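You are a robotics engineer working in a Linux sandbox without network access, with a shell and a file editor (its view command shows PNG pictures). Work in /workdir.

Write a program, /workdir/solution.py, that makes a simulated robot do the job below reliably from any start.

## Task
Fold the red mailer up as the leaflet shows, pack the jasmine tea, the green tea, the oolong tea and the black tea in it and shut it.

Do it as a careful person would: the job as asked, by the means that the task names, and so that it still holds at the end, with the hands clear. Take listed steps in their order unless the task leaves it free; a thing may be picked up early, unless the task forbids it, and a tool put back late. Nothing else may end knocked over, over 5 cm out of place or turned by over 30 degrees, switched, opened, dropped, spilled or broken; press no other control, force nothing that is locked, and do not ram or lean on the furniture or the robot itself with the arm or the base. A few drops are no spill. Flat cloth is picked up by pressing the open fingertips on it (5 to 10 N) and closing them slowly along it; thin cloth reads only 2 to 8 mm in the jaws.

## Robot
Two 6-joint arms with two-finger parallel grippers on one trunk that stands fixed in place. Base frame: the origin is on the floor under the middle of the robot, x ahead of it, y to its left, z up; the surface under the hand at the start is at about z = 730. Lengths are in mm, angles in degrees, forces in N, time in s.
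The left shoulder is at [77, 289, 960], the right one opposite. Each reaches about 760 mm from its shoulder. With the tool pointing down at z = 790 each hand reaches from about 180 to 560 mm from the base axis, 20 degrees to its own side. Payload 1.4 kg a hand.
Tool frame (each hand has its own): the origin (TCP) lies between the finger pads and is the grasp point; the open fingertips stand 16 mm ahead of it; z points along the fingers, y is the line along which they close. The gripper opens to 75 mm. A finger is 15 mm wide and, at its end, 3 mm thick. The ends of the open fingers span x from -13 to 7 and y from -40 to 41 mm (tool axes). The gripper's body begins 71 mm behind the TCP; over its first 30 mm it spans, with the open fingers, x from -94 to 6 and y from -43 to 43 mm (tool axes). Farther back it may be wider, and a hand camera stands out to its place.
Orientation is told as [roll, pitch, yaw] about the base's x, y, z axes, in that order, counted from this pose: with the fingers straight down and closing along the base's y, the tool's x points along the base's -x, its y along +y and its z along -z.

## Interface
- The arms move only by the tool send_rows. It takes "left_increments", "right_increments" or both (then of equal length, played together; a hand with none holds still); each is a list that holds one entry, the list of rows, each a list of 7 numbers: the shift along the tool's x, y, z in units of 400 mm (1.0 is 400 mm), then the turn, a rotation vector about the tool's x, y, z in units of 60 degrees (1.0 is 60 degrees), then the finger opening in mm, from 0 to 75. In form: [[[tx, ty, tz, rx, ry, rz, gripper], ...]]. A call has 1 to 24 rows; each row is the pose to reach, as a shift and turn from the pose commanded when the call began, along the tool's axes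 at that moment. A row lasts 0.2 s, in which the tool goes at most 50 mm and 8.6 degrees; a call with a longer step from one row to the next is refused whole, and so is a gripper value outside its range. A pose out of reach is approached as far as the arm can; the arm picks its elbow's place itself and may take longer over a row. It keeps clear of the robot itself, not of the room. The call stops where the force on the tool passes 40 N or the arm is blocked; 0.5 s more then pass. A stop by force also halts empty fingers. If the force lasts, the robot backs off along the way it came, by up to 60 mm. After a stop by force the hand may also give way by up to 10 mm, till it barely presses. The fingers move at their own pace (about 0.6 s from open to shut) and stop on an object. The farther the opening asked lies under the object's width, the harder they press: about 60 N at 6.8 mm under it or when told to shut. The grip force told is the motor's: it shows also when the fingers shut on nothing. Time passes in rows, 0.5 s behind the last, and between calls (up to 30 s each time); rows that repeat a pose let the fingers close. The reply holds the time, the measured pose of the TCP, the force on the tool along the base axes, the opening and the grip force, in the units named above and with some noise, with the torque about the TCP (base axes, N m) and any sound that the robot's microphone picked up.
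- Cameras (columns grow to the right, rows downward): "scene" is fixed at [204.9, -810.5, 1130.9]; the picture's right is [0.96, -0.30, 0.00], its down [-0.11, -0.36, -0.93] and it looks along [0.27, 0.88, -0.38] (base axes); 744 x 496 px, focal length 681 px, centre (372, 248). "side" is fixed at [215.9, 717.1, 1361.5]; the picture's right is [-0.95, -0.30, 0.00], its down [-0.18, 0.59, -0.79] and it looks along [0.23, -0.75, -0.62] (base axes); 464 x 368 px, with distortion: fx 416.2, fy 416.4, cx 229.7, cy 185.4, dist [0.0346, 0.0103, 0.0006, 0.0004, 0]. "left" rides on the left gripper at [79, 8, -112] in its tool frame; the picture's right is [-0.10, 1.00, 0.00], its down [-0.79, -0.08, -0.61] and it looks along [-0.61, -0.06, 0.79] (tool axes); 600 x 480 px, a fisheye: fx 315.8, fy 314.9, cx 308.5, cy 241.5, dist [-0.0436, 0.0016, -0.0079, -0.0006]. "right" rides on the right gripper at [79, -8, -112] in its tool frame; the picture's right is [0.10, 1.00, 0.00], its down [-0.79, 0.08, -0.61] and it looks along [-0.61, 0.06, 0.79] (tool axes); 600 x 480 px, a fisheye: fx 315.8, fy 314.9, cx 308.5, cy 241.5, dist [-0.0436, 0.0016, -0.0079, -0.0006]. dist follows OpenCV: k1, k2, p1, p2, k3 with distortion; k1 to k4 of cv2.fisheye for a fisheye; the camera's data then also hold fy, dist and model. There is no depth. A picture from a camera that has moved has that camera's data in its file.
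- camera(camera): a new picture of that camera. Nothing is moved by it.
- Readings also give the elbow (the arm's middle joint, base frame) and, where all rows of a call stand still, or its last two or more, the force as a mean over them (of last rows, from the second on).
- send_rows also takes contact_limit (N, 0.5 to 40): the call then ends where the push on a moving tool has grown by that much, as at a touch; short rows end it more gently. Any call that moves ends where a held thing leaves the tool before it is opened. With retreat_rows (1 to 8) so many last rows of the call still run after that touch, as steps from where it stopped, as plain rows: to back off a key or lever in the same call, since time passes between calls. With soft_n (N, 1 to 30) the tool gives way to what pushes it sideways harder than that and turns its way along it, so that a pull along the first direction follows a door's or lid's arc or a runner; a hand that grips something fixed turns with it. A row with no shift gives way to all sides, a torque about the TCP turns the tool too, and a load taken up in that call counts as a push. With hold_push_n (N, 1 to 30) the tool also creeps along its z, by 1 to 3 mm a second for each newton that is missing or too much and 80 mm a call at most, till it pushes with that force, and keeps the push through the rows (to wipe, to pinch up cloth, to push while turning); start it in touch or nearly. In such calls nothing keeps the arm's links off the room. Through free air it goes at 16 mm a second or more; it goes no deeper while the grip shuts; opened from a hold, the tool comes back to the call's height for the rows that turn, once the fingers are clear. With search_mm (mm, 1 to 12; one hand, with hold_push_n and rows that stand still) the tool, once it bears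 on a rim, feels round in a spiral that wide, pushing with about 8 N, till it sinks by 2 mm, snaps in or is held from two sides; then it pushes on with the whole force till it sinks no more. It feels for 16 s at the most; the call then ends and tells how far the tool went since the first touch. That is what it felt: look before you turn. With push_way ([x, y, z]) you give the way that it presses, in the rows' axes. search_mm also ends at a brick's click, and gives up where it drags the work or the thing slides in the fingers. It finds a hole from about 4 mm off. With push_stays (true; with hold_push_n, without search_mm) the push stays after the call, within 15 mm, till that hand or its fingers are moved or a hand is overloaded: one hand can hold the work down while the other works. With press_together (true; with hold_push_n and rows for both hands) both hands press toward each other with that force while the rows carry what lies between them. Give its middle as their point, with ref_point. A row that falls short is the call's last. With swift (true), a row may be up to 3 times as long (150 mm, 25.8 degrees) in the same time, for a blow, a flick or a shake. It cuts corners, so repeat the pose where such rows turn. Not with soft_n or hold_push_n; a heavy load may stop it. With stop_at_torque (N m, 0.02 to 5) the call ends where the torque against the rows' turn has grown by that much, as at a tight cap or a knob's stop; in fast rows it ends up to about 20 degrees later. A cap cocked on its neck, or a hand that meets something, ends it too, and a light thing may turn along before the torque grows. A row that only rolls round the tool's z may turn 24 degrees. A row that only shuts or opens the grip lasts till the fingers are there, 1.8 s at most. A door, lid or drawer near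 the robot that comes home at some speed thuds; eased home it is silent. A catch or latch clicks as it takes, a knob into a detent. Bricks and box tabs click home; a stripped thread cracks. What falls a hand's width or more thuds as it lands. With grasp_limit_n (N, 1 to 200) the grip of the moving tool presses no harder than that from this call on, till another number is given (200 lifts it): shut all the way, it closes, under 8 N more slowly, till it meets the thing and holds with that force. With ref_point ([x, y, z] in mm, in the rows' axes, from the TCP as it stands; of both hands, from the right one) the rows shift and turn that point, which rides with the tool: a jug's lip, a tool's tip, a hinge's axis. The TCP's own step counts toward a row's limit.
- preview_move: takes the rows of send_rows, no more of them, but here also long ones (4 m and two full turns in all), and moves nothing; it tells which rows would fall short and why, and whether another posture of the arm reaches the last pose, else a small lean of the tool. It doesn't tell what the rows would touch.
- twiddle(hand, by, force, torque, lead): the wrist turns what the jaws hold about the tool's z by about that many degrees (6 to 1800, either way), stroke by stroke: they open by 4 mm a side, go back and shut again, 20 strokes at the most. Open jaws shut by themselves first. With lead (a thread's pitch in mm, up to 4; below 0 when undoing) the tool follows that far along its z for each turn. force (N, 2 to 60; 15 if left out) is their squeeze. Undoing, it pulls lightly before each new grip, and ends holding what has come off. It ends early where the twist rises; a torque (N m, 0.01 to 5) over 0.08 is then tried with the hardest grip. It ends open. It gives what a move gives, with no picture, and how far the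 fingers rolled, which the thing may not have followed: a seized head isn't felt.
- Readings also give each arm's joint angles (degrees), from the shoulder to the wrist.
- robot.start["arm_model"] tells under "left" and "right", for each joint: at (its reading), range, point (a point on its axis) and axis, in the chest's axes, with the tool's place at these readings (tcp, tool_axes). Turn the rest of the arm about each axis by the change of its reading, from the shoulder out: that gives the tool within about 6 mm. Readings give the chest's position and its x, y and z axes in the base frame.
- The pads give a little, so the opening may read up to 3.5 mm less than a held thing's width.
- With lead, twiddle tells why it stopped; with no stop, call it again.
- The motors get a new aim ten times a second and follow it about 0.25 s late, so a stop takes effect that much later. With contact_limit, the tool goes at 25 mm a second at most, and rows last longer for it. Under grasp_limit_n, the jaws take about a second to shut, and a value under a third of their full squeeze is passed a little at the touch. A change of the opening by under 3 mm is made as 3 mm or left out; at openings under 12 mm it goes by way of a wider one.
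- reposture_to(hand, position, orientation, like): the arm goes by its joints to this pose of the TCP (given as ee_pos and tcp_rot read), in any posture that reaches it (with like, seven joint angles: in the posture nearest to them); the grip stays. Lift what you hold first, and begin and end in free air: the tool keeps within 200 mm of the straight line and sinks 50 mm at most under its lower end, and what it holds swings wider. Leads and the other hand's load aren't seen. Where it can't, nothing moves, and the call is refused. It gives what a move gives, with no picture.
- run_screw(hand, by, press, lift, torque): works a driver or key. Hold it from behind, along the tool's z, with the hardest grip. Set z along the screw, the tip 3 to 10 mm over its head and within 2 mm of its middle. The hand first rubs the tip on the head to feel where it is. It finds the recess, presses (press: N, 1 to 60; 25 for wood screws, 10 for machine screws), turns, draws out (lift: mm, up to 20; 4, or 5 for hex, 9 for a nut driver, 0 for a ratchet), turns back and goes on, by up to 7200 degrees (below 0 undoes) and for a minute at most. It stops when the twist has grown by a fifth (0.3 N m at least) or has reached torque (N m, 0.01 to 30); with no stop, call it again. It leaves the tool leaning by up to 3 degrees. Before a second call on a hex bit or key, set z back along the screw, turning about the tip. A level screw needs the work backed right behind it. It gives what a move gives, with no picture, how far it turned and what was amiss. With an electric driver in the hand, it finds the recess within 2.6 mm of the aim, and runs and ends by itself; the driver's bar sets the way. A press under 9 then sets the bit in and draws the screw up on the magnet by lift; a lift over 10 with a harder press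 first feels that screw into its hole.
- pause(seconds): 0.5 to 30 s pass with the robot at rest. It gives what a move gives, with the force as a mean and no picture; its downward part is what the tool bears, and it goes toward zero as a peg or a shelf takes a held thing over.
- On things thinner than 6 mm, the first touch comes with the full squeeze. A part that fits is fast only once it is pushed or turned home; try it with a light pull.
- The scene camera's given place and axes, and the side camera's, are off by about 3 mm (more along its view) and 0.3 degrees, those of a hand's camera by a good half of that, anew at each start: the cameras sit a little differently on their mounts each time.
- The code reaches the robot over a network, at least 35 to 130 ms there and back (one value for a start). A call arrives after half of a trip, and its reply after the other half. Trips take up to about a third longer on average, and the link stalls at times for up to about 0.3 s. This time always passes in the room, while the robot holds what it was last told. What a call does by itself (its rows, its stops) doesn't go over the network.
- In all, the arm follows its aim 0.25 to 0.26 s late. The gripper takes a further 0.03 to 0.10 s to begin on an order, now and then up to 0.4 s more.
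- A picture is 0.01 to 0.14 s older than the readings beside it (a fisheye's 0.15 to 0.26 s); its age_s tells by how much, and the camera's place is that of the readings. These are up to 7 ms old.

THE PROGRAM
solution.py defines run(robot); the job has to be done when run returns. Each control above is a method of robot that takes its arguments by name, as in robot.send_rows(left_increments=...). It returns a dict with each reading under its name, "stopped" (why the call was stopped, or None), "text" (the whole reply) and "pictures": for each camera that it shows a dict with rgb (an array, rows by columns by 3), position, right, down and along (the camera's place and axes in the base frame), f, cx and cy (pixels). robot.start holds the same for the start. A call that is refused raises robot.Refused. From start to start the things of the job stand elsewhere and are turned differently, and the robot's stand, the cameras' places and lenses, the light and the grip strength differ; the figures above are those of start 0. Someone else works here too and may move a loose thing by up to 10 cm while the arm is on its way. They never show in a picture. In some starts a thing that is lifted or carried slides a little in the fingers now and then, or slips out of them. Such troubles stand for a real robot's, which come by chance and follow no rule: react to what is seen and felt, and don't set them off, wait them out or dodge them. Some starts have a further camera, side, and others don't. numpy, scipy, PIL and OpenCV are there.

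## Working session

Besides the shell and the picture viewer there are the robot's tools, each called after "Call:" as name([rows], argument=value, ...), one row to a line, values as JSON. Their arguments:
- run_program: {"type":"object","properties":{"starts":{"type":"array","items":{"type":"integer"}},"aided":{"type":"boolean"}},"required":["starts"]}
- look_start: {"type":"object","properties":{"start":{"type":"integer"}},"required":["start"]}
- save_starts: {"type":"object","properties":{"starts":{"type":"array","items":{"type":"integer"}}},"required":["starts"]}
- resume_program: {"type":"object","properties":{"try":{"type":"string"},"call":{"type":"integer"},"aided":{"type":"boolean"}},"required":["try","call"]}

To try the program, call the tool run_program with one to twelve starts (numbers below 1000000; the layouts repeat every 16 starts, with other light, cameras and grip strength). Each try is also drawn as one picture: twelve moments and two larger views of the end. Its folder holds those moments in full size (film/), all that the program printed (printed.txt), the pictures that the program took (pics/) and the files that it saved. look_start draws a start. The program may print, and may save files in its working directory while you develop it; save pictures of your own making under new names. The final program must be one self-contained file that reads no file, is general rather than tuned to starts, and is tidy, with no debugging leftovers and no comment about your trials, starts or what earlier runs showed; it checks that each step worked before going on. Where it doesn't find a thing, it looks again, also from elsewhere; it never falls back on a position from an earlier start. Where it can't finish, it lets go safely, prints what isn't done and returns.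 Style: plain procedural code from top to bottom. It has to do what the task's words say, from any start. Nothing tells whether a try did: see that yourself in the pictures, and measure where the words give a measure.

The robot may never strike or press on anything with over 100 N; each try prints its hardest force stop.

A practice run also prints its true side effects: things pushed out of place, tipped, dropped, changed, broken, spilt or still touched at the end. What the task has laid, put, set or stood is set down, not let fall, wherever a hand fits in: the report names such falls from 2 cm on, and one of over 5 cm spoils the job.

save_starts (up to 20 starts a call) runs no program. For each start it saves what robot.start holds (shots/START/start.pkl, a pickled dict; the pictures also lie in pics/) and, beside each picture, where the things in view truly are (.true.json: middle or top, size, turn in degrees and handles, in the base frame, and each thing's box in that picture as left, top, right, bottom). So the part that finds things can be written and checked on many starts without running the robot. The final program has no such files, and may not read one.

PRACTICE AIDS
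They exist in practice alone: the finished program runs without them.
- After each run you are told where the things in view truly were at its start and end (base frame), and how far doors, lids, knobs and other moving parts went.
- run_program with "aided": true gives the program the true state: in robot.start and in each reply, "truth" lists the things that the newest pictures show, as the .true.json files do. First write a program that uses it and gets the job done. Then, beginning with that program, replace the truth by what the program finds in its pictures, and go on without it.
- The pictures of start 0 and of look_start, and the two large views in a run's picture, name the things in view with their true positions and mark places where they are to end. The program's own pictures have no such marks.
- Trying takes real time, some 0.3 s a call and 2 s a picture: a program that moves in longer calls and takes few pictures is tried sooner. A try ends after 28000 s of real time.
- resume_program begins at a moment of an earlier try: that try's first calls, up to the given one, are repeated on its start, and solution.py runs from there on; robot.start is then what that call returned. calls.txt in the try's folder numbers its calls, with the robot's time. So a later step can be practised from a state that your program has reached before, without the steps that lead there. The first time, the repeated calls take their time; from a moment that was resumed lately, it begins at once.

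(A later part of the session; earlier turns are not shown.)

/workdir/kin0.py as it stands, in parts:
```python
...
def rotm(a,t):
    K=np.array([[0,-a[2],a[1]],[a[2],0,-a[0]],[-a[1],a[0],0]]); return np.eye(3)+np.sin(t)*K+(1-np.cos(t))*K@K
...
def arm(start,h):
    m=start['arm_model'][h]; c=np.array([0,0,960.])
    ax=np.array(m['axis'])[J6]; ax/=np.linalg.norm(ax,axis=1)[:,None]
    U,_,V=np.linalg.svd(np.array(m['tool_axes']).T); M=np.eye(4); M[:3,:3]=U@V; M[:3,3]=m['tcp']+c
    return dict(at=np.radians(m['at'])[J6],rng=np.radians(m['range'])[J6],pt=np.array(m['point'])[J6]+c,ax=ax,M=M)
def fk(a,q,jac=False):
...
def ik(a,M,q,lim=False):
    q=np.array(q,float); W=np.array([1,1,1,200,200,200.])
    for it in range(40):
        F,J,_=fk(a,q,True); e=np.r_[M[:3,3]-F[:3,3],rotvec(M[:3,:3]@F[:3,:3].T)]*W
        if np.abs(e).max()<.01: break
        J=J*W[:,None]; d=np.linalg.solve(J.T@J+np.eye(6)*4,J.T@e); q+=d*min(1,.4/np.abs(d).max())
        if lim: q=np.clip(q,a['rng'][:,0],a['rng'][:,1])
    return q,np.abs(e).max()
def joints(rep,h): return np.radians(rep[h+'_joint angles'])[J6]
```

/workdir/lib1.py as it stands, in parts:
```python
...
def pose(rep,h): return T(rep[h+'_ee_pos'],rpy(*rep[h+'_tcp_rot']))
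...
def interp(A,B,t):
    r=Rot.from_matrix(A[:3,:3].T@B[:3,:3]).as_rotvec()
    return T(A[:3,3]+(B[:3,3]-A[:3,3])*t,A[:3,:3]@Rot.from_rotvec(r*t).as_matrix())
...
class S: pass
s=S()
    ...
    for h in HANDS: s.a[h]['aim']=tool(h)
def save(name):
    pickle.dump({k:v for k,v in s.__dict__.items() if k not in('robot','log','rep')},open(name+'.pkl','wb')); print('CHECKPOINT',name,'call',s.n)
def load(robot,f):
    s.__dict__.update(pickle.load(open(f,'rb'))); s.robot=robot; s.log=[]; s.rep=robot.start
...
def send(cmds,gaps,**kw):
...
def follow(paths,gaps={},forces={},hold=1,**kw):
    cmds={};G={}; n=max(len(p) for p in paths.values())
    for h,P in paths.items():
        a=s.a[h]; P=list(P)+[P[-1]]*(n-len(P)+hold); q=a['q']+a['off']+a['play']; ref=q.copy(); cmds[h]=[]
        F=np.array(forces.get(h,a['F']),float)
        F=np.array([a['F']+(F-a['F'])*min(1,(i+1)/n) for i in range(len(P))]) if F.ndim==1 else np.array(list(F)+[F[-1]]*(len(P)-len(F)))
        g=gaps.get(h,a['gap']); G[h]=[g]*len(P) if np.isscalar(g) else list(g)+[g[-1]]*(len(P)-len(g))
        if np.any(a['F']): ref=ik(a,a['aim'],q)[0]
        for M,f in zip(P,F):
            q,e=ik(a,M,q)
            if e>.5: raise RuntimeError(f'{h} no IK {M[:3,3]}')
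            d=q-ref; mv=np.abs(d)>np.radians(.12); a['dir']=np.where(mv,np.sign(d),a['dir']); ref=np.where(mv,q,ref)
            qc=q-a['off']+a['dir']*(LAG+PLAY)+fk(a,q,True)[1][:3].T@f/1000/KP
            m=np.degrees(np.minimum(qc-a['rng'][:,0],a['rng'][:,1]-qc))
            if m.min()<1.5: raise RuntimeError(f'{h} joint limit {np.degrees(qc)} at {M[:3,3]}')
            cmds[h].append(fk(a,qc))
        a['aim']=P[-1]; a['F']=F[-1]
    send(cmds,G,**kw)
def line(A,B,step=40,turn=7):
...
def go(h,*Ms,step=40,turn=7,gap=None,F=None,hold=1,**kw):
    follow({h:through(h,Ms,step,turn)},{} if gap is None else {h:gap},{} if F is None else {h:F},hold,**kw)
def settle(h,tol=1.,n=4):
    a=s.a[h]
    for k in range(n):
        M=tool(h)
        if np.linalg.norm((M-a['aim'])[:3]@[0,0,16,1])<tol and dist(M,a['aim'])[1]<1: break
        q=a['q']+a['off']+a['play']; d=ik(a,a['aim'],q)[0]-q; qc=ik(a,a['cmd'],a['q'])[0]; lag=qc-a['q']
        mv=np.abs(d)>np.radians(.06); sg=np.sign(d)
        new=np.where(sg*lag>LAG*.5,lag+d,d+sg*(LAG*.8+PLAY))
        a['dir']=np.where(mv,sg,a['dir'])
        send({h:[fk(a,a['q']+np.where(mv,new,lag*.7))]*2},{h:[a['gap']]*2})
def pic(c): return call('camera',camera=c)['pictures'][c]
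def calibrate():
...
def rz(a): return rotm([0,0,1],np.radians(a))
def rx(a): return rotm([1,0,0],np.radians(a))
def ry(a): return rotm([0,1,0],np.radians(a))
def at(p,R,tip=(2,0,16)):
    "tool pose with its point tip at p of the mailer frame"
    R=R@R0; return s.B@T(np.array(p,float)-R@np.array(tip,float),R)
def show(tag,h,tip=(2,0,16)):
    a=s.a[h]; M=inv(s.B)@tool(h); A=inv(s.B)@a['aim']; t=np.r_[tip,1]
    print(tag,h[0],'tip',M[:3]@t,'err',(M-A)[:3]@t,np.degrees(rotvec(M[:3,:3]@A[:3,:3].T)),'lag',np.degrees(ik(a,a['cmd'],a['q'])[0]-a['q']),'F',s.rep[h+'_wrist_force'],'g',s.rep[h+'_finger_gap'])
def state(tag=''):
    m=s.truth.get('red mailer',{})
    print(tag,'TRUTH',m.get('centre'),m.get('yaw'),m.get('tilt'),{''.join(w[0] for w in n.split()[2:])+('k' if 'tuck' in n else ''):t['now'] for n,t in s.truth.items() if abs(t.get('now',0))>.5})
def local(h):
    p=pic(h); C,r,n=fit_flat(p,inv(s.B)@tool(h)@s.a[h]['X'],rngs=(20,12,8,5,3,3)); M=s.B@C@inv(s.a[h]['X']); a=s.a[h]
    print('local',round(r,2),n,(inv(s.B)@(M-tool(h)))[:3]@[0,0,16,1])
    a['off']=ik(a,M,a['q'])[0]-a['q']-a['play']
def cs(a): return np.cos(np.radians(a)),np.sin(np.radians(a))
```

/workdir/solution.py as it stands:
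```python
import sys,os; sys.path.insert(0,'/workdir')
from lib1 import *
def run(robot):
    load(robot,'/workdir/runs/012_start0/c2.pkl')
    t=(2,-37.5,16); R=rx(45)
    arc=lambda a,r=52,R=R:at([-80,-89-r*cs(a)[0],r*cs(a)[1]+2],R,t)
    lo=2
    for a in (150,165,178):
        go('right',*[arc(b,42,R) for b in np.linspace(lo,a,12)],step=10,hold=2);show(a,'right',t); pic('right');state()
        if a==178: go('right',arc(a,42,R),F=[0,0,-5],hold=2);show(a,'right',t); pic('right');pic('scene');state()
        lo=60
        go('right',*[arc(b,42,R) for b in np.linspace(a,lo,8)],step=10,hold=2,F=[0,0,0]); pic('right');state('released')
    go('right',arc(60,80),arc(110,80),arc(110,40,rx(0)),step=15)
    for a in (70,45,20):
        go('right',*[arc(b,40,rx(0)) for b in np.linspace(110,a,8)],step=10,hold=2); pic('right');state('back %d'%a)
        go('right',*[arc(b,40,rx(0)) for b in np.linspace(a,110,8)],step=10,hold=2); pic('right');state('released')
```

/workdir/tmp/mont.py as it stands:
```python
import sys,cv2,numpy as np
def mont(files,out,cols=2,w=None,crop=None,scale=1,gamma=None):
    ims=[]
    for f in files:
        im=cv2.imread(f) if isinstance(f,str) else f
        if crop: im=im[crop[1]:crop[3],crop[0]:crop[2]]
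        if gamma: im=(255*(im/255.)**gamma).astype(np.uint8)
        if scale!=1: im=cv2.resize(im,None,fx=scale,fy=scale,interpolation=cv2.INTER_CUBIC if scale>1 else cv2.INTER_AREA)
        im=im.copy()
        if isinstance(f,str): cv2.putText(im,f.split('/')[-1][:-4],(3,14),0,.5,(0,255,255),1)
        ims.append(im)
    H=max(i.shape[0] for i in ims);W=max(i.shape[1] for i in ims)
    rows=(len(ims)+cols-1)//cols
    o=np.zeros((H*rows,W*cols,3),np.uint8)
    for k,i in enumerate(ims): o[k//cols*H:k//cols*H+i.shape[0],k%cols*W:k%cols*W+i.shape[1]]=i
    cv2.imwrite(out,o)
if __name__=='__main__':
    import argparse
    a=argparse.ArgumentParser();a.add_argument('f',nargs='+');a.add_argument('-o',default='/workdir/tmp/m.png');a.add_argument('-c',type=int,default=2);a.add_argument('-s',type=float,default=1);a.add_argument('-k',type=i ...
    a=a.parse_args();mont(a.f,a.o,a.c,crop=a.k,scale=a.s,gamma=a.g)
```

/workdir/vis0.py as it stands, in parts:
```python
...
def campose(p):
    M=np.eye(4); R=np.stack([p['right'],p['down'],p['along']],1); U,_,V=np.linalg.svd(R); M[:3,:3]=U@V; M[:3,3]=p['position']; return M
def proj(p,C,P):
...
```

View /workdir/tmp/m.png

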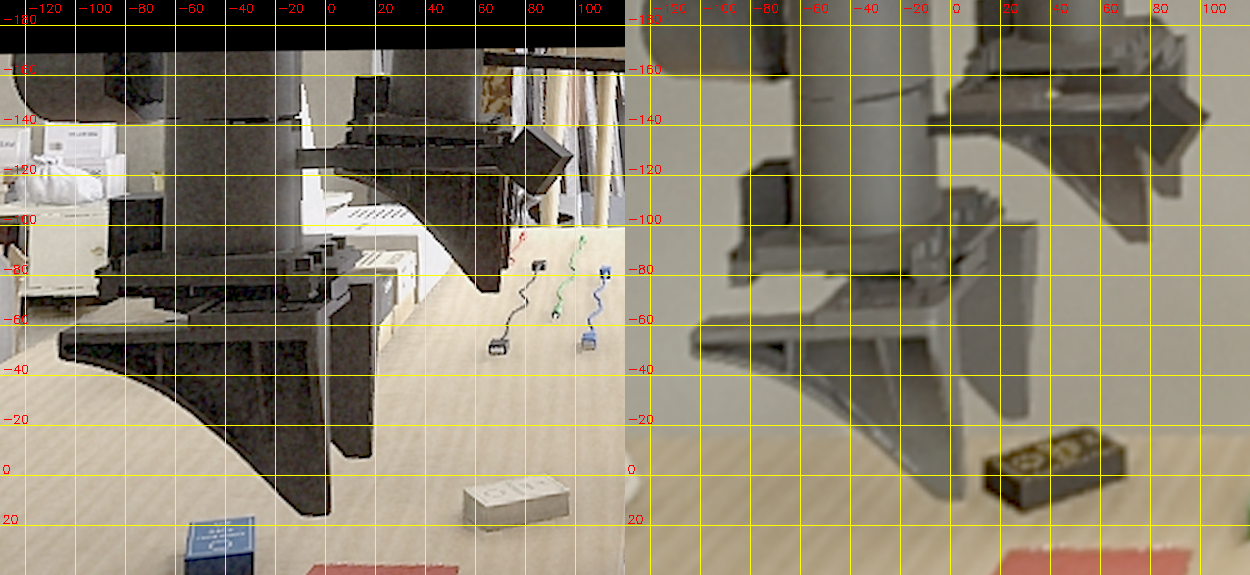

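```bash
cd /workdir
cat > geo.py <<'E'
import numpy as np
from kin0 import *
def both(half): return half+[(u,-v) for u,v in half[::-1]]
PANELS={'floor':(None,None,None,both([(-56,92),(56,92)])),
 'front':('floor',(-56,0),(-1,0),both([(-56,90),(-114.5,90),(-114.5,10),(-111.5,7),(-104.5,2)])),
 'back':('floor',(56,0),(1,0),both([(56,90),(114.7,90)])),
 'lid':('back',(114.7,0),(1,0),both([(114.7,83.3),(224,83.3)])),
 'tuck':('lid',(224,0),(1,0),both([(224,78.5),(258,78.5),(265,77),(272,72.5),(276,66),(277.5,58)]))}
for n,g in(('L',1),('R',-1)):
    m=lambda P,k=1:[(k*u,g*v) for u,v in P]
    ear=[(59,89),(112.5,89),(111,116),(97,141.3),(62,141.3),(59,138)]
    PANELS['fear'+n]=('front',(0,89*g),(0,g),m(ear,-1)); PANELS['bear'+n]=('back',(0,89*g),(0,g),m(ear))
    PANELS['outer'+n]=('floor',(0,92*g),(0,g),m([(-57,92),(57,92),(57,150.5),(-57,150.5)]))
    PANELS['top'+n]=('outer'+n,(0,150.5*g),(0,g),m([(-55,150.5),(55,150.5),(55,156.3),(-55,156.3)]))
    PANELS['inner'+n]=('top'+n,(0,156.3*g),(0,g),m([(-53.5,156.3),(53.5,156.3),(50.7,213.3),(-50.7,213.3)]))
    PANELS['wing'+n]=('lid',(0,82*g),(0,g),m([(118.5,82),(120,93),(125,103),(135,114),(148,123.5),(163,132.5),(202.5,132.5),(218.5,84),(218.5,82)]))
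def folded(ang):
    out={}
    for n,(par,p,d,_) in PANELS.items():
        M=np.eye(4)
        if par:
            R=rotm([d[1],-d[0],0],np.radians(ang.get(n,0))); p=np.array([*p,1.]); M[:3,:3]=R; M[:3,3]=p-R@p; M=out[par]@M
        out[n]=M
    return out
def panel_gap(pts,rad,ang):
    "least distance from balls (mailer frame) to each panel"
    out={}
    for n,M in folded(ang).items():
        q=(pts-M[:3,3])@M[:3,:3]; A=np.array(PANELS[n][3],float); E=np.roll(A,-1,0)-A; D=q[:,None,:2]-A
        t=np.clip((D*E).sum(2)/(E*E).sum(1),0,1); d=np.linalg.norm(D-t[...,None]*E,axis=2).min(1)
        y=D[...,1]; cross=((y<0)!=(y-E[:,1]<0))&(D[...,0]<E[:,0]*y/np.where(E[:,1]==0,1,E[:,1]))
        d[cross.sum(1)%2==1]=0
        out[n]=np.hypot(d,q[:,2]-1)-1-rad
    return out
FINGER=np.array([(5.5,14.5),(-1.5,14.5),(5,5),(-10,5),(4,-5),(-8,-5),(-18,-5),(3,-15),(-12,-15),(-26,-15),(2,-27),(-18,-27),(-38,-27),(0,-39),(-25,-39),(-55,-39),(-2,-51),(-25,-51),(-50,-51),(-75,-48),(-95,-51)])
def hand_balls(gap):
    t=(3+(14.5-FINGER[:,1])*.28)/2; t=np.minimum(t,np.interp(FINGER[:,0],[-95,-50],[6,11]))
    out=[np.c_[FINGER[:,0],g*(gap/2+t),FINGER[:,1],t] for g in(-1,1)]
    out.append([(x,y,-76,16) for x in(-80,-56,-32,-8) for y in(-30,0,30)]+[(-72,0,-98,18)]+[(-44,0,z,31) for z in(-100,-125,-150)]+[(15,0,-122,8),(45,0,-122,8),(85,0,-120,22)])
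    return np.vstack(out)
def balls(a,q,gap):
    M,J,P=fk(a,q,True); b=hand_balls(gap); o=J[3:,4]*np.sign(J[3:,4]@(P[4]-P[5]))
    arm_=[(*(P[4]+o*k),31) for k in(-35,-5,20)]+[(*(P[3]+(P[2]-P[3])*k),42) for k in(0,.2,.4,.6,.8,1)]+[(*((P[3]+P[4])/2),35)]
    return np.vstack([np.c_[b[:,:3]@M[:3,:3].T+M[:3,3],b[:,3]],arm_])
def apart(A,B): return (np.linalg.norm(A[:,None,:3]-B[None,:,:3],axis=2)-A[:,None,3]-B[None,:,3]).min()
E
cat > tmp/ov.py <<'E'
import sys; sys.path.insert(0,'/workdir')
import pickle,numpy as np,cv2
from geo import *; from vis0 import *
from lib1 import pose
st=pickle.load(open('shots/0/start.pkl','rb')); outs=[]
for c in('scene','side'):
    p=st['pictures'][c]; im=(255*(p['rgb'][:,:,::-1]/255.)**.5).astype(np.uint8).copy(); C=campose(p)
    for h in('left','right'):
        a=arm(st,h); q=ik(a,pose(st,h),joints(st,h))[0]; b=balls(a,q,75)
        for P in b:
            x=proj(p,C,P[:3]); r=P[3]*p['f']/((P[:3]-C[:3,3])@C[:3,2]); cv2.circle(im,(int(x[0]),int(x[1])),int(r+.5),(0,255,255),1)
    outs.append(im[:330])
cv2.imwrite('tmp/m.png',np.hstack(outs))
E
python3 tmp/ov.py
```

```text
(no output)
```

View /workdir/tmp/m.png

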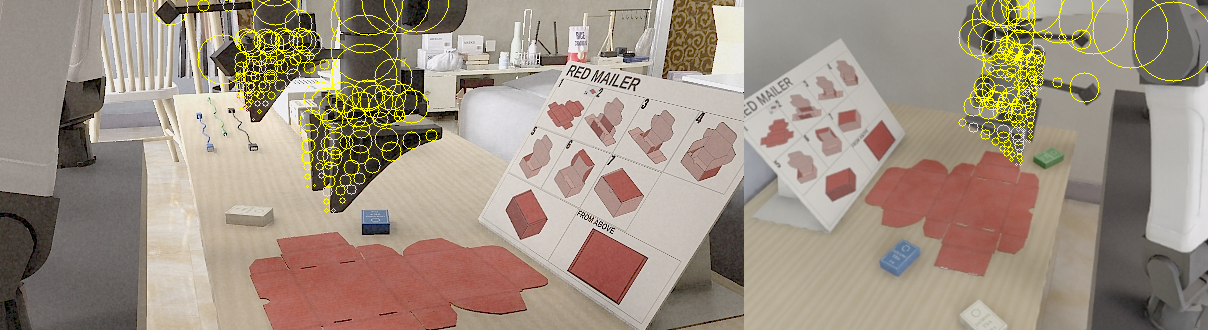

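```bash
cd /workdir; cat runs/007_start0/solution.py; cat runs/007_start0/printed.txt | head -40; cat runs/012_start0/solution.py; cat runs/012_start0/printed.txt | head -40
```

```text
import sys,os; sys.path.insert(0,'/workdir')
from lib1 import *
def run(robot):
    init(robot); s.B=frame(413,-2,2.3)
    for c in ('scene','side','left','right'): sight(c,robot.start['pictures'][c])
    calibrate()
    sync('left',T([340,170,860],rpy(0,0,-30))); sync('right',T([340,-170,860],rpy(0,0,30)))
    call('pause',seconds=.5)
    sight('left');sight('right');calibrate()
    go('left',at([0,50,50],rz(-20)),gap=0,hold=3); settle('left'); show('a','left'); sight('left')
    go('right',at([-80,-150,40],rx(20),(2,-37.5,16)),hold=3); settle('right'); show('a','right'); sight('right'); calibrate()
    go('left',at([0,50,10],rz(-20)),step=10,hold=2); show('b','left'); settle('left'); show('b','left'); sight('left');calibrate()
    go('left',at([0,50,2],rz(-20)),step=3,F=[0,0,-10],hold=2); show('c','left'); sight('left')
    for F in ([3,0,-15],[-3,0,-15],[0,3,-15],[0,-3,-15],[0,0,-25],[0,0,-10]):
        go('left',s.a['left']['aim'],F=F,hold=3); show(F,'left'); print('   ',s.rep['left_ft_torque'],s.rep['left_joint angles'])
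    sight('left')
    save('c1')
    t=(2,-37.5,16)
    go('right',at([-80,-150,8],rx(20),t),step=10,hold=3); settle('right'); show('a','right',t); sight('right'); calibrate()
    go('right',at([-80,-150,0],rx(20),t),step=3,hold=3,F=[0,0,-2]);show('down','right',t); sight('right')
    go('right',at([-80,-141,0],rx(20),t),step=2,hold=3,F=[0,2.5,-1]);show('in','right',t); sight('right');state()
    for a in (5,10,20,30):
        go('right',at([-80,-89-52*np.cos(np.radians(a)),52*np.sin(np.radians(a))],rx(20),t),step=2,hold=3,F=[0,2,0]);show(a,'right',t); pic('right');state()
    pic('scene'); state()
sight left 0.15 289 tip diff [ 0.5 -3.7  1.7]
sight right 0.12 284 tip diff [ 1.5 -3.8 -1.4]
calib [ 1.7 -2.1  1.8 -2.8  1.9 -0.4  0.2  0.9 -0.8  1.   2.   0.5] [413.   -3.4   2.1] rms 0.52
sight left 0.18 220 tip diff [ 0.   1.4 -0.5]
sight right 0.12 185 tip diff [0.3 0.2 1. ]
calib [ 1.6 -2.2  2.  -3.   1.8 -0.5  0.2  1.1 -1.1  1.3  2.1  0.4] [413.1  -3.7   2.1] rms 0.52
a l tip [ 1.9 48.6 51.4] err [ 1.9 -1.4  1.4] [-0.2 -0.4 -0.1] lag [-0.3  0.8 -0.5 -0.6  0.5  0.6] F [-7.7, 4.0, 0.8] g 0.0
sight left 0.15 224 tip diff [-1.6  3.7 -5.3]
a r tip [ -82.4 -115.7   52.8] err [-2.4 -0.9 -0. ] [-0.1  0.5  0.1] lag [-0.1  1.1 -0.4  0.8 -0.3 -0.6] F [-3.5, -0.9, 1.0] g 75.0
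sight right 0.17 169 tip diff [ 1.3 -0.5  1.4]
calib [ 1.5 -1.1  0.8 -2.7  1.7 -0.8 -0.3  1.5 -1.8  1.5  2.1  0. ] [416.5  -5.9   2. ] rms 0.74
b l tip [-0.4 51.7 10.7] err [-0.4  1.7  0.7] [ 0.3 -0.   0.4] lag [ 0.4  1.6  0.6 -0.9  0.5  0.5] F [-1.3, 1.1, 2.7] g 0.0
b l tip [-0.6 49.8  9.3] err [-0.6 -0.2 -0.7] [ 0.   0.1 -0.2] lag [-0.3 -0.9 -0.6 -0.5 -0.4  0.8] F [3.5, -2.2, -1.1] g 0.0
sight left 0.16 199 tip diff [-1.   1.5 -2.3]
calib [ 1.4 -0.8  0.5 -2.6  1.8 -0.8 -0.5  1.6 -2.   1.6  2.1 -0.1] [417.6  -6.5   2. ] rms 0.76
c l tip [ 2.  47.8  3.2] err [ 2.  -2.2  1.2] [-0.5 -0.2  0.1] lag [-0.3  4.3  0.9 -3.2  0.2  0.7] F [-8.3, 4.8, 12.5] g 0.0
sight left 0.16 194 tip diff [-0.   0.8  0.7]
[3, 0, -15] l tip [ 2.9 47.7  3.1] err [ 2.9 -2.3  1.1] [-0.5 -0.3  0.2] lag [-0.8  5.3  1.2 -7.8  2.1  0.4] F [-4.0, 0.3, 17.6] g 0.0
    [0.06, -0.03, -0.04] [32.4, 62.0, 0.0, 64.9, 55.5, 88.0, 17.2]
[-3, 0, -15] l tip [ 0.8 48.4  2.9] err [ 0.8 -1.6  0.9] [-0.5  0.2  0.2] lag [ 0.1  6.1  2.3 -1.3 -0.8  0.9] F [-2.5, 2.4, 17.2] g 0.0
    [-0.03, -0.18, -0.08] [32.5, 62.0, 0.0, 64.9, 55.9, 87.7, 17.2]
[0, 3, -15] l tip [ 2.2 48.7  2.7] err [ 2.2 -1.3  0.7] [-0.3  0.1  0.3] lag [-0.9  5.7  2.6 -2.6  2.7 -0.1] F [-5.3, 0.7, 18.0] g 0.0
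    [-0.03, -0.21, -0.07] [32.3, 62.3, 0.0, 64.5, 56.1, 88.0, 17.2]
[0, -3, -15] l tip [ 1.9 47.2  3.1] err [ 1.9 -2.8  1.1] [-0.7  0.3  0.5] lag [ 0.2  5.2  1.9 -7.3 -1.4  1.2] F [-6.0, 5.6, 18.0] g 0.0
    [0.06, -0.24, -0.1] [32.6, 62.3, 0.0, 64.3, 56.2, 87.4, 17.4]
[0, 0, -25] l tip [ 1.6 48.2  1.7] err [ 1.6 -1.8 -0.3] [-0.5  0.2  0.5] lag [-0.2  8.3  3.5 -7.2  1.3  0.5] F [-1.4, 1.4, 27.4] g 0.0
    [-0.01, -0.22, -0.12] [32.3, 62.4, 0.0, 64.5, 56.1, 87.9, 17.4]
[0, 0, -10] l tip [ 2.  47.9  3.4] err [ 2.  -2.1  1.4] [-0.5  0.2  0.5] lag [-0.2  3.9  1.6 -3.9  0.4  0.6] F [-2.2, 1.2, 13.1] g 0.0
    [-0.02, -0.17, -0.02] [32.4, 62.3, 0.0, 64.3, 56.2, 87.7, 17.4]
sight left 0.15 193 tip diff [-0.1  0.7  0.5]
CHECKPOINT c1 call 32
a r tip [ -79.8 -150.7    8.3] err [ 0.2 -0.7  0.3] [-0.   0.1  0. ] lag [ 0.5 -0.8 -0.7 -1.4 -0.3  1. ] F [-0.8, -2.2, -1.9] g 75.0
sight right 0.12 138 tip diff [-0.2 -0.6  1. ]
calib [ 1.4 -0.9  0.7 -2.8  1.7 -0.9 -0.5  1.6 -2.   1.7  2.1 -0.1] [417.5  -6.7   1.9] rms 0.73
down r tip [ -85.2 -152.3   -1.8] err [-5.2 -2.3 -1.8] [-0.3  1.   0. ] lag [ 0.5  1.5  0.9 -1.6 -0.   0.7] F [1.8, -1.5, 6.2] g 75.0
sight right 0.12 134 tip diff [ 0.9 -0.2  2.3]
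in r tip [ -80.7 -141.8   -1.3] err [-0.7 -0.8 -1.3] [-0.5  0.3 -0.3] lag [ 0.8  1.1 -0.8 -2.3 -1.3  1. ] F [-3.2, -4.4, 2.4] g 75.0
sight right 0.13 138 tip diff [ 0.5 -1.9  1.7]
 TRUTH [413.0, -2.0, 731.0] -88.0 0 {}
5 r tip [ -76.1 -138.4    4.3] err [ 3.9  2.4 -0.2] [ 0.  -0.9 -0.2] lag [ 0.5 -1.5 -1.   0.7 -1.   0.8] F [0.2, -1.7, -4.3] g 75.0
import sys,os; sys.path.insert(0,'/workdir')
from lib1 import *
def run(robot):
    load(robot,'/workdir/runs/007_start0/c1.pkl')
    go('left',at([0,50,25],rz(-20)),F=[0,0,0]); go('left',at([-75,90,25],rz(0)),gap=75,hold=3); settle('left')
    go('left',at([-75,90,2],rz(0)),step=5,hold=1);go('left',at([-75,90,2],rz(0)),F=[0,0,-15],hold=2)
    t=(2,-37.5,16); R=rx(10)
    go('right',at([-80,-148,25],R,t),hold=2)
    go('right',at([-80,-148,6],R,t),step=10,hold=3); settle('right'); local('right')
    go('right',at([-80,-146,0],R,t),step=3,hold=2,F=[0,0,-1])
    go('right',at([-80,-141,0],R,t),step=2,hold=3,F=[0,4,-1]);show('in','right',t)
    arc=lambda a,r=52,R=R:at([-80,-89-r*cs(a)[0],r*cs(a)[1]],R,t)
    go('right',*[arc(a) for a in (10,20,28)],step=2,hold=1,F=[0,3,0]);show(40,'right',t); pic('right');state()
    go('right',arc(28,62),F=[0,0,0],step=3); pic('right');state('released')
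    R=rx(45)
    go('right',arc(10,62,R));go('right',arc(2,60,R),step=3,hold=2);settle('right');go('right',arc(2,42,R),step=3); pic('right');state('under');show(40,'right',t)
    save('c2')
    lo=2
    for a in (45,70,90,110,130):
        R=rx(45)
        go('right',*[arc(b,40,R) for b in np.linspace(lo,a,6)],step=8,hold=2);show(a,'right',t); pic('right');state()
        lo=max(a-60,2)
        go('right',*[arc(b,40,R) for b in np.linspace(a,lo,6)],step=8,hold=2); pic('right');state('released')
        if a==90: call('pause',seconds=20);pic('right');state('later')
    pic('scene')
local 0.13 106 [ 1.3 -1.4  1.7]
in r tip [ -82.7 -138.6    0.1] err [-2.7  2.4  0.1] [ 0.7  0.7 -0. ] lag [ 1.1  1.3 -1.3 -1.9 -2.9  1.5] F [-4.8, -7.0, 4.5] g 75.0
40 r tip [ -81.8 -134.3   22.8] err [-1.8  0.6 -1.6] [ 0.8  0.5 -0.2] lag [ 1.2 -1.7 -1.6 -0.7 -2.3  1.6] F [-0.6, -4.2, -3.5] g 75.0
 TRUTH [413.0, -2.0, 731.0] -88.0 0 {'rfe': 23.6}
released TRUTH [413.0, -2.0, 731.0] -88.0 0 {'rfe': 5.8}
under TRUTH [413.0, -2.0, 731.0] -88.0 0 {'rfe': 10.5}
40 r tip [ -82.1 -134.9    0.5] err [-2.1 -3.9 -1. ] [-0.5  0.4 -0.3] lag [ 0.8 -1.3  0.6 -1.3  0.3  1. ] F [5.0, -2.4, -2.4] g 75.0
CHECKPOINT c2 call 55
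45 r tip [ -79.7 -119.9   26.4] err [ 0.3 -2.6 -1.9] [-0.4 -0.1 -0.2] lag [ 0.6 -1.5 -1.   0.9  0.3  1. ] F [-0.2, -1.4, -4.4] g 75.0
 TRUTH [413.0, -2.0, 731.0] -88.0 0 {'rfe': 43.2}
released TRUTH [413.0, -2.0, 731.0] -88.0 0 {'rfe': 19.4}
70 r tip [ -81.4 -106.7   35. ] err [-1.4 -4.  -2.6] [-0.6  0.4 -0.4] lag [ 0.8 -1.5 -1.1 -1.   0.3  1. ] F [0.9, -2.0, -4.3] g 75.0
 TRUTH [413.0, -2.0, 731.0] -88.0 0 {'rfe': 64.2}
released TRUTH [413.0, -2.0, 731.0] -88.0 0 {'rfe': 31.2}
90 r tip [-79.3 -92.8  38.6] err [ 0.7 -3.8 -1.4] [-0.6 -0.2 -0.3] lag [ 0.7 -1.2 -1.1 -0.8  0.2  1. ] F [-0.3, -2.7, -3.4] g 75.0
 TRUTH [413.0, -2.0, 731.0] -88.0 0 {'rfe': 85.4}
released TRUTH [413.0, -2.0, 731.0] -88.0 0 {'rfe': 42.9}
later TRUTH [413.0, -2.0, 731.0] -88.0 0 {'rfe': 42.8}
110 r tip [-79.5 -78.6  35.2] err [ 0.5 -3.3 -2.4] [-0.3  0.2 -0.2] lag [ 0.8  0.9 -0.8 -1.1  0.6  1.1] F [-3.8, -3.1, 1.6] g 75.0
 TRUTH [413.0, -2.0, 731.0] -88.0 0 {'rfe': 106.9}
released TRUTH [413.0, -2.0, 731.0] -88.0 0 {'rfe': 54.4}
130 r tip [-82.8 -66.3  28.2] err [-2.8 -3.  -2.5] [-0.2  0.9 -0.3] lag [ 0.7  1.  -1.1 -1.1  0.9  0.8] F [-3.9, -2.8, 2.5] g 75.0
 TRUTH [413.0, -2.0, 731.0] -88.0 0 {'rfe': 128.7}
released TRUTH [413.0, -2.0, 731.0] -88.0 0 {'rfe': 69.8}
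```

```bash
cd /workdir; python3 - <<'E'
t=open('lib1.py').read()
t=t.replace("from vis0 import *\n","from vis0 import *\nfrom geo import *\n")
t=t.replace("s=S()\n","s=S(); s.dry=False; s.ang={}; s.verbose=False\n")
t=t.replace("""            cmds[h].append(fk(a,qc))
        a['aim']=P[-1]; a['F']=F[-1]
    send(cmds,G,**kw)""","""            cmds[h].append(fk(a,qc)); Q[h].append(q); marg=min(marg,m.min())
        a['aim']=P[-1]; a['F']=F[-1]
    cl=[];pg={}
    for i in range(len(P)):
        b={k:balls(s.a[k],Q[k][i],G[k][i]) if k in Q else balls(s.a[k],s.a[k]['q']+s.a[k]['off'],s.a[k]['gap']) for k in HANDS}
        cl.append(apart(*b.values()))
        for k in Q:
            for n_,d in panel_gap((b[k][:,:3]-s.B[:3,3])@s.B[:3,:3],b[k][:,3],s.ang).items():
                if d.min()<min(3,pg.get(n_,9)): pg[n_]=round(d.min())
            pg['plat']=min(pg.get('plat',999),round((np.hypot(np.maximum(b[k][:,0]-170,0),np.maximum(b[k][:,2]-850,0))-b[k][:,3]).min()))
            pg['tab']=min(pg.get('tab',999),round((b[k][:,2]-730-b[k][:,3])[b[k][:,3]>4].min()))
    if s.dry or min(cl)<15: print('   ',list(paths),'marg %.0f clear %.0f'%(marg,min(cl)),np.degrees(q).round(),pg)
    if s.dry:
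        for h in Q: s.a[h]['q']=Q[h][-1]-s.a[h]['off']; s.a[h]['gap']=G[h][-1]
        return
    if min(cl)<3: raise RuntimeError('hands too close')
    send(cmds,G,**kw)""")
t=t.replace("cmds={};G={}; n=max","cmds={};G={};Q={h:[] for h in paths};marg=99; n=max")
t=t.replace("if m.min()<1.5: raise","if m.min()<1.5 and not s.dry: raise")
t=t.replace("def settle(h,tol=1.,n=4):\n","def settle(h,tol=1.,n=4):\n    if s.dry: return\n")
t=t.replace("def pic(c): return call","def pic(c): return None if s.dry else call")
t=t.replace("def local(h):\n","def local(h):\n    if s.dry: return\n")
t=t.replace("def show(tag,h,tip=(2,0,16)):\n","def show(tag,h,tip=(2,0,16)):\n    if s.dry: return\n")
t=t.replace("def state(tag=''):\n","def state(tag=''):\n    if s.dry: return print(tag)\n")
t=t.replace("def save(name):\n","def save(name):\n    if s.dry: return\n")
t=t.replace("if k not in('robot','log','rep')","if k not in('robot','log','rep','dry')")
t+='''SIDE={'left':1,'right':-1}
def way(h,yaw=0,pitch=0,lean=0):
    "yaw: toe turned inward; pitch: fingers point toward the toe; lean: fingers point inward"
    g=SIDE[h]; return rz(-g*yaw)@ry(-pitch)@rx(-g*lean)
def outer_tip(h,gap=75): return (2,SIDE[h]*gap/2,16)
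def look(tag,*cams):
    for c in cams or ('scene',): pic(c)
    state(tag)
'''
open('lib1.py','w').write(t)
E
cat > dry.py <<'E'
import sys,pickle; sys.path.insert(0,'/workdir')
import lib1,solution
class R: pass
r=R(); r.start=pickle.load(open('shots/%s/start.pkl'%(sys.argv[1] if len(sys.argv)>1 else 0),'rb')); lib1.s.dry=True
solution.run(r)
E
cat > solution.py <<'E'
import sys,os; sys.path.insert(0,'/workdir')
from lib1 import *
def run(robot):
    load(robot,'/workdir/runs/007_start0/c1.pkl'); L,R='left','right'
    go(L,at([0,50,25],rz(-20)),F=[0,0,0]); go(L,at([-22,60,25],way(L,70,20)),gap=45,hold=3); settle(L)
    go(L,at([-22,60,2],way(L,70,20)),step=5,hold=1);go(L,s.a[L]['aim'],F=[0,0,-15],hold=2)
    t=outer_tip(R)
    # chain by its free edge
    W=way(R,0,0,10)
    go(R,at([0,-220,40],W,t),hold=2)
    go(R,at([0,-220,6],W,t),step=10,hold=3); settle(R); local(R)
    go(R,at([0,-218,0],W,t),step=3,hold=2,F=[0,0,-1])
    go(R,at([0,-213,0],W,t),step=2,hold=3,F=[0,4,-1]);show('in',R,t)
    arc=lambda a,r=60,W=W:at([0,-153.3-r*cs(a)[0],r*cs(a)[1]],W,t)
    for a in (10,20,30,40,50):
        go(R,arc(a),step=2,hold=1,F=[0,3,0]);show(a,R,t); look(a,R)
    go(R,arc(50,72),F=[0,0,0],step=3); look('released',R,'scene')
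    # back ear
    W=way(R,-35,0,10); u=80
    go(R,at([0,-220,60],W,t),at([u,-148,40],W,t),hold=2)
    go(R,at([u,-149,6],W,t),step=10,hold=3); settle(R); local(R)
    go(R,at([u,-147,0],W,t),step=3,hold=2,F=[0,0,-1])
    go(R,at([u,-142,0],W,t),step=2,hold=3,F=[0,4,-1]);show('in',R,t)
    arc=lambda a,r=53,W=W:at([u,-89-r*cs(a)[0],r*cs(a)[1]],W,t)
    for a in (10,20,30,40):
        go(R,arc(a),step=2,hold=1,F=[0,3,0]);show(a,R,t); look(a,R)
    go(R,arc(40,65),F=[0,0,0],step=3); look('released',R,'scene')
    save('c2')
E
python3 dry.py
```

```text
    ['left'] marg 28 clear 83 [34. 59. 65. 56. 90. 16.] {'plat': 150, 'tab': 42}
    ['left'] marg 35 clear 60 [ 35.  37. 105.  21.  79. -31.] {'plat': 141, 'tab': 40}
    ['left'] marg 66 clear 63 [ 35.  41. 106.  17.  79. -31.] {'plat': 155, 'tab': 17, 'floor': -1}
    ['left'] marg 66 clear 64 [ 35.  41. 106.  17.  79. -31.] {'floor': -1, 'plat': 155, 'tab': 17}
    ['right'] marg 44 clear 78 [11. 42. 91. 45. 80.  9.] {'plat': 108, 'tab': 55}
    ['right'] marg 47 clear 120 [11. 46. 93. 39. 80.  9.] {'plat': 152, 'tab': 22}
    ['right'] marg 52 clear 119 [11. 47. 93. 38. 80. 10.] {'plat': 151, 'tab': 16}
    ['right'] marg 53 clear 114 [12. 47. 93. 38. 80. 10.] {'innerR': -1, 'plat': 151, 'tab': 16}
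    ['right'] marg 50 clear 113 [12. 46. 92. 40. 80. 10.] {'innerR': 0, 'plat': 151, 'tab': 17}
10
    ['right'] marg 48 clear 110 [12. 45. 92. 42. 80. 11.] {'plat': 153, 'tab': 28}
20
    ['right'] marg 47 clear 106 [13. 44. 91. 43. 80. 11.] {'plat': 155, 'tab': 38}
30
    ['right'] marg 45 clear 101 [14. 43. 90. 45. 80. 12.] {'plat': 157, 'tab': 47}
40
    ['right'] marg 44 clear 94 [15. 43. 89. 46. 80. 13.] {'plat': 159, 'tab': 56}
50
    ['right'] marg 41 clear 96 [14. 41. 89. 48. 80. 12.] {'plat': 162, 'tab': 64}
released
    ['right'] marg 35 clear 83 [15. 59. 59. 54. 83. 48.] {'plat': 167, 'tab': 56}
    ['right'] marg 38 clear 73 [15. 62. 61. 49. 83. 48.] {'plat': 227, 'tab': 22}
    ['right'] marg 42 clear 69 [15. 63. 61. 48. 83. 48.] {'plat': 225, 'tab': 16, 'bearR': 3}
    ['right'] marg 42 clear 65 [15. 63. 61. 48. 83. 49.] {'bearR': -2, 'plat': 224, 'tab': 16}
    ['right'] marg 40 clear 66 [16. 63. 60. 49. 83. 49.] {'bearR': 0, 'plat': 224, 'tab': 18}
10
    ['right'] marg 39 clear 70 [16. 62. 60. 51. 83. 49.] {'plat': 227, 'tab': 27}
20
    ['right'] marg 38 clear 71 [16. 61. 59. 52. 83. 50.] {'plat': 228, 'tab': 36}
30
    ['right'] marg 36 clear 66 [17. 61. 57. 54. 84. 50.] {'plat': 229, 'tab': 44}
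40
    ['right'] marg 34 clear 68 [16. 60. 58. 55. 83. 49.] {'plat': 230, 'tab': 52}
released
```

Call:
resume_program(try="007_start0", call=32, aided=true)

```text
start 0: the program ran to its end; ended at 84 s after 46 calls; force stops 0; side effects: present is still touched; picture: runs/014_start0/film.png
truly, at the start (base frame, mm): red mailer middle [413.0, -2.0, 731.0], turned -88.0 degrees; jasmine tea middle [325.0, 313.0, 740.0], turned -120.0 degrees; red mailer inside top [417.0, -2.0, 732.0], turned -88.0 degrees; green tea middle [300.0, -216.0, 740.0], turned 145.0 degrees; oolong tea middle [523.0, 220.0, 740.0], turned 164.0 degrees; black tea middle [454.0, -304.0, 740.0], turned 18.0 degrees; red mailer right inner wall middle [420.0, -187.0, 731.0], turned to 0.0 degrees (shut 90.0, open 0.0); red mailer right front ear middle [333.0, -119.0, 731.0], turned to -0.0 degrees (shut 90.0, open 0.0); red mailer right wall top middle [419.0, -155.0, 731.0], turned to 0.0 degrees (shut 90.0, open 0.0); red mailer right outer wall middle [418.0, -123.0, 731.0], turned to -0.0 degrees (shut 90.0, open 0.0); red mailer left front ear middle [325.0, 109.0, 731.0], turned to -0.0 degrees (shut 90.0, open 0.0); red mailer left outer wall middle [408.0, 119.0, 731.0], turned to -0.0 degrees (shut 90.0, open 0.0); red mailer front wall middle [328.0, -5.0, 731.0], turned to 0.0 degrees (shut 90.0, open 0.0); red mailer left wall top middle [407.0, 151.0, 731.0], turned to 0.0 degrees (shut 90.0, open 0.0); red mailer left inner wall middle [406.0, 183.0, 731.0], turned to 0.0 degrees (shut 90.0, open 0.0); red mailer right back ear middle [501.0, -113.0, 731.0], turned to 0.0 degrees (shut 90.0, open 0.0)
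truly, at the end (base frame, mm): red mailer middle [413.0, -2.0, 731.0], turned -88.0 degrees; jasmine tea middle [325.0, 313.0, 740.0], turned -120.0 degrees; red mailer inside top [417.0, -2.0, 732.0], turned -88.0 degrees; green tea middle [300.0, -216.0, 740.0], turned 145.0 degrees; oolong tea middle [523.0, 220.0, 740.0], turned 164.0 degrees; black tea middle [454.0, -304.0, 740.0], turned 18.0 degrees; red mailer right back ear middle [502.0, -112.0, 735.0], turned to 8.7 degrees (shut 90.0, open 0.0); red mailer left outer wall middle [408.0, 119.0, 731.0], turned to 0.0 degrees (shut 90.0, open 0.0); red mailer left front ear middle [325.0, 108.0, 731.0], turned to 0.0 degrees (shut 90.0, open 0.0); red mailer front wall middle [328.0, -5.0, 731.0], turned to 0.0 degrees (shut 90.0, open 0.0); red mailer left wall top middle [407.0, 151.0, 731.0], turned to -0.0 degrees (shut 90.0, open 0.0); red mailer right lid wing middle [588.0, -99.0, 731.0], turned to -0.0 degrees (shut 90.0, open 0.0); red mailer right outer wall middle [418.0, -123.0, 732.0], turned to 0.8 degrees (shut 90.0, open 0.0); red mailer right wall top middle [420.0, -155.0, 732.0], turned to -0.3 degrees (shut 90.0, open 0.0); red mailer left back ear middle [493.0, 115.0, 731.0], turned to 0.0 degrees (shut 90.0, open 0.0); red mailer back wall middle [499.0, 2.0, 731.0], turned to -0.0 degrees (shut 90.0, open 0.0)
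truly, parts that move: red mailer right inner wall turns from 90 (shut) to 0 (open) degrees: 0 at the start, -0.2 to 9.4 on the way, -0.2 at the end; red mailer right front ear turns from 90 (shut) to 0 (open) degrees: -0 at the start, -0 to -0 on the way, 0 at the end; red mailer right wall top turns from 90 (shut) to 0 (open) degrees: 0 at the start, -0.3 to 9.9 on the way, -0.3 at the end; red mailer right outer wall turns from 90 (shut) to 0 (open) degrees: -0 at the start, -0 to 7.2 on the way, 0.8 at the end; red mailer left front ear turns from 90 (shut) to 0 (open) degrees: -0 at the start, -0 to -0 on the way, 0 at the end; red mailer left outer wall turns from 90 (shut) to 0 (open) degrees: -0 at the start, -0 to -0 on the way, 0 at the end; red mailer front wall turns from 90 (shut) to 0 (open) degrees: 0 at the start, 0 to 0 on the way, 0 at the end; red mailer left wall top turns from 90 (shut) to 0 (open) degrees: 0 at the start, 0 to 0 on the way, -0 at the end
local 0.2 204 [1.5 2.7 2.7]
in r tip [  -0.1 -210.9   -1. ] err [-0.1  2.1 -1. ] [ 0.  -0.  -0.1] lag [ 1.1  1.4 -1.1 -1.9 -2.5  1.3] F [-5.2, -5.1, 2.3] g 75.0
10 r tip [  -0.1 -210.9    8. ] err [-0.1  1.5 -2.5] [-0.   0.1 -0.1] lag [ 1.  -1.8 -1.   0.2 -1.9  1.2] F [2.1, -2.2, -3.2] g 75.0
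10 TRUTH [413.0, -2.0, 731.0] -88.0 0 {'riw': 0.8, 'rwt': 1.1, 'row': 2.5}
20 r tip [  -0.2 -210.1   16.7] err [-0.2 -0.4 -3.9] [ 0.  -0.1 -0.1] lag [ 1.2 -1.7 -1.5  0.8 -1.8  1.5] F [-0.1, -4.8, -2.9] g 75.0
20 TRUTH [413.0, -2.0, 731.0] -88.0 0 {'riw': 2.8, 'rwt': 3.1, 'row': 4.6}
30 r tip [  -0.1 -207.3   26.5] err [-0.1 -2.1 -3.5] [ 0.  -0.  -0.1] lag [ 1.4 -1.7 -1.5  0.6 -1.9  1.7] F [0.3, -3.9, -3.6] g 75.0
30 TRUTH [413.0, -2.0, 731.0] -88.0 0 {'riw': 5.8, 'rwt': 6.3, 'row': 6.2}
40 r tip [  -0.2 -203.3   35.8] err [-0.2 -4.  -2.8] [-0.3  0.1 -0.1] lag [ 1.5 -1.7 -1.4  0.2 -2.2  1.8] F [0.1, -4.2, -3.1] g 75.0
40 TRUTH [413.0, -2.0, 731.0] -88.0 0 {'riw': 9.4, 'rwt': 9.9, 'row': 7.2}
50 r tip [  -1.  -183.9   43. ] err [-1.   7.9 -3. ] [0.9 0.  0.2] lag [ 0.4 -1.8 -1.3  0.5 -0.9  0.9] F [0.4, -0.1, -4.5] g 75.0
50 TRUTH [413.0, -2.0, 731.0] -88.0 0 {'row': 0.8}
released TRUTH [413.0, -2.0, 731.0] -88.0 0 {'row': 0.8}
local 0.22 138 [ 1.9 -0.5  0.9]
in r tip [  77.2 -141.4   -0.1] err [-2.8  0.6 -0.1] [0.3 0.5 0.3] lag [ 1.7  1.6 -1.2 -0.9 -3.5  1.7] F [-10.3, -8.0, 2.3] g 75.0
10 r tip [  78.2 -141.1    3.9] err [-1.8  0.1 -5.3] [0.3 0.5 0.3] lag [ 1.5 -2.2 -1.  -0.1 -2.9  1.7] F [-1.2, -4.0, -3.6] g 75.0
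10 TRUTH [413.0, -2.0, 731.0] -88.0 0 {'row': 0.8, 'rbe': 2.2}
20 r tip [  78.5 -140.6   11.9] err [-1.5 -1.8 -6.2] [0.3 0.6 0.3] lag [ 1.6 -2.3 -1.  -0.1 -3.   1.9] F [2.9, -3.9, -2.6] g 75.0
20 TRUTH [413.0, -2.0, 731.0] -88.0 0 {'row': 0.8, 'rbe': 11.1}
30 r tip [  78.6 -138.1   20.8] err [-1.4 -3.2 -5.7] [0.4 0.4 0.5] lag [ 1.8 -1.9 -1.7  0.3 -2.8  2.2] F [-0.2, -4.9, -3.0] g 75.0
30 TRUTH [413.0, -2.0, 731.0] -88.0 0 {'row': 0.8, 'rbe': 20.9}
40 r tip [  73.2 -112.8   31.4] err [-6.8 16.8 -2.6] [2.3 0.8 1.2] lag [ 0.1 -1.6 -1.8  0.4 -1.   1. ] F [-1.1, -1.0, -3.1] g 75.0
40 TRUTH [413.0, -2.0, 731.0] -88.0 0 {'row': 0.8, 'rbe': 8.7}
released TRUTH [413.0, -2.0, 731.0] -88.0 0 {'row': 0.8, 'rbe': 8.7}
CHECKPOINT c2 call 78
```

```bash
cd /workdir; ls runs/014_start0/pics | grep png | tr '\n' ' '; python3 tmp/mont.py $(ls runs/014_start0/pics/*right.png | tail -13) -k 195 170 285 250 -s 3.5 -c 5 -g .7
```

```text
039_left.png 056_right.png 061_right.png 063_right.png 065_right.png 068_right.png 070_right.png 072_right.png 073_scene.png 078_right.png 083_right.png 085_right.png 087_right.png 090_right.png 092_right.png 093_scene.png 
```

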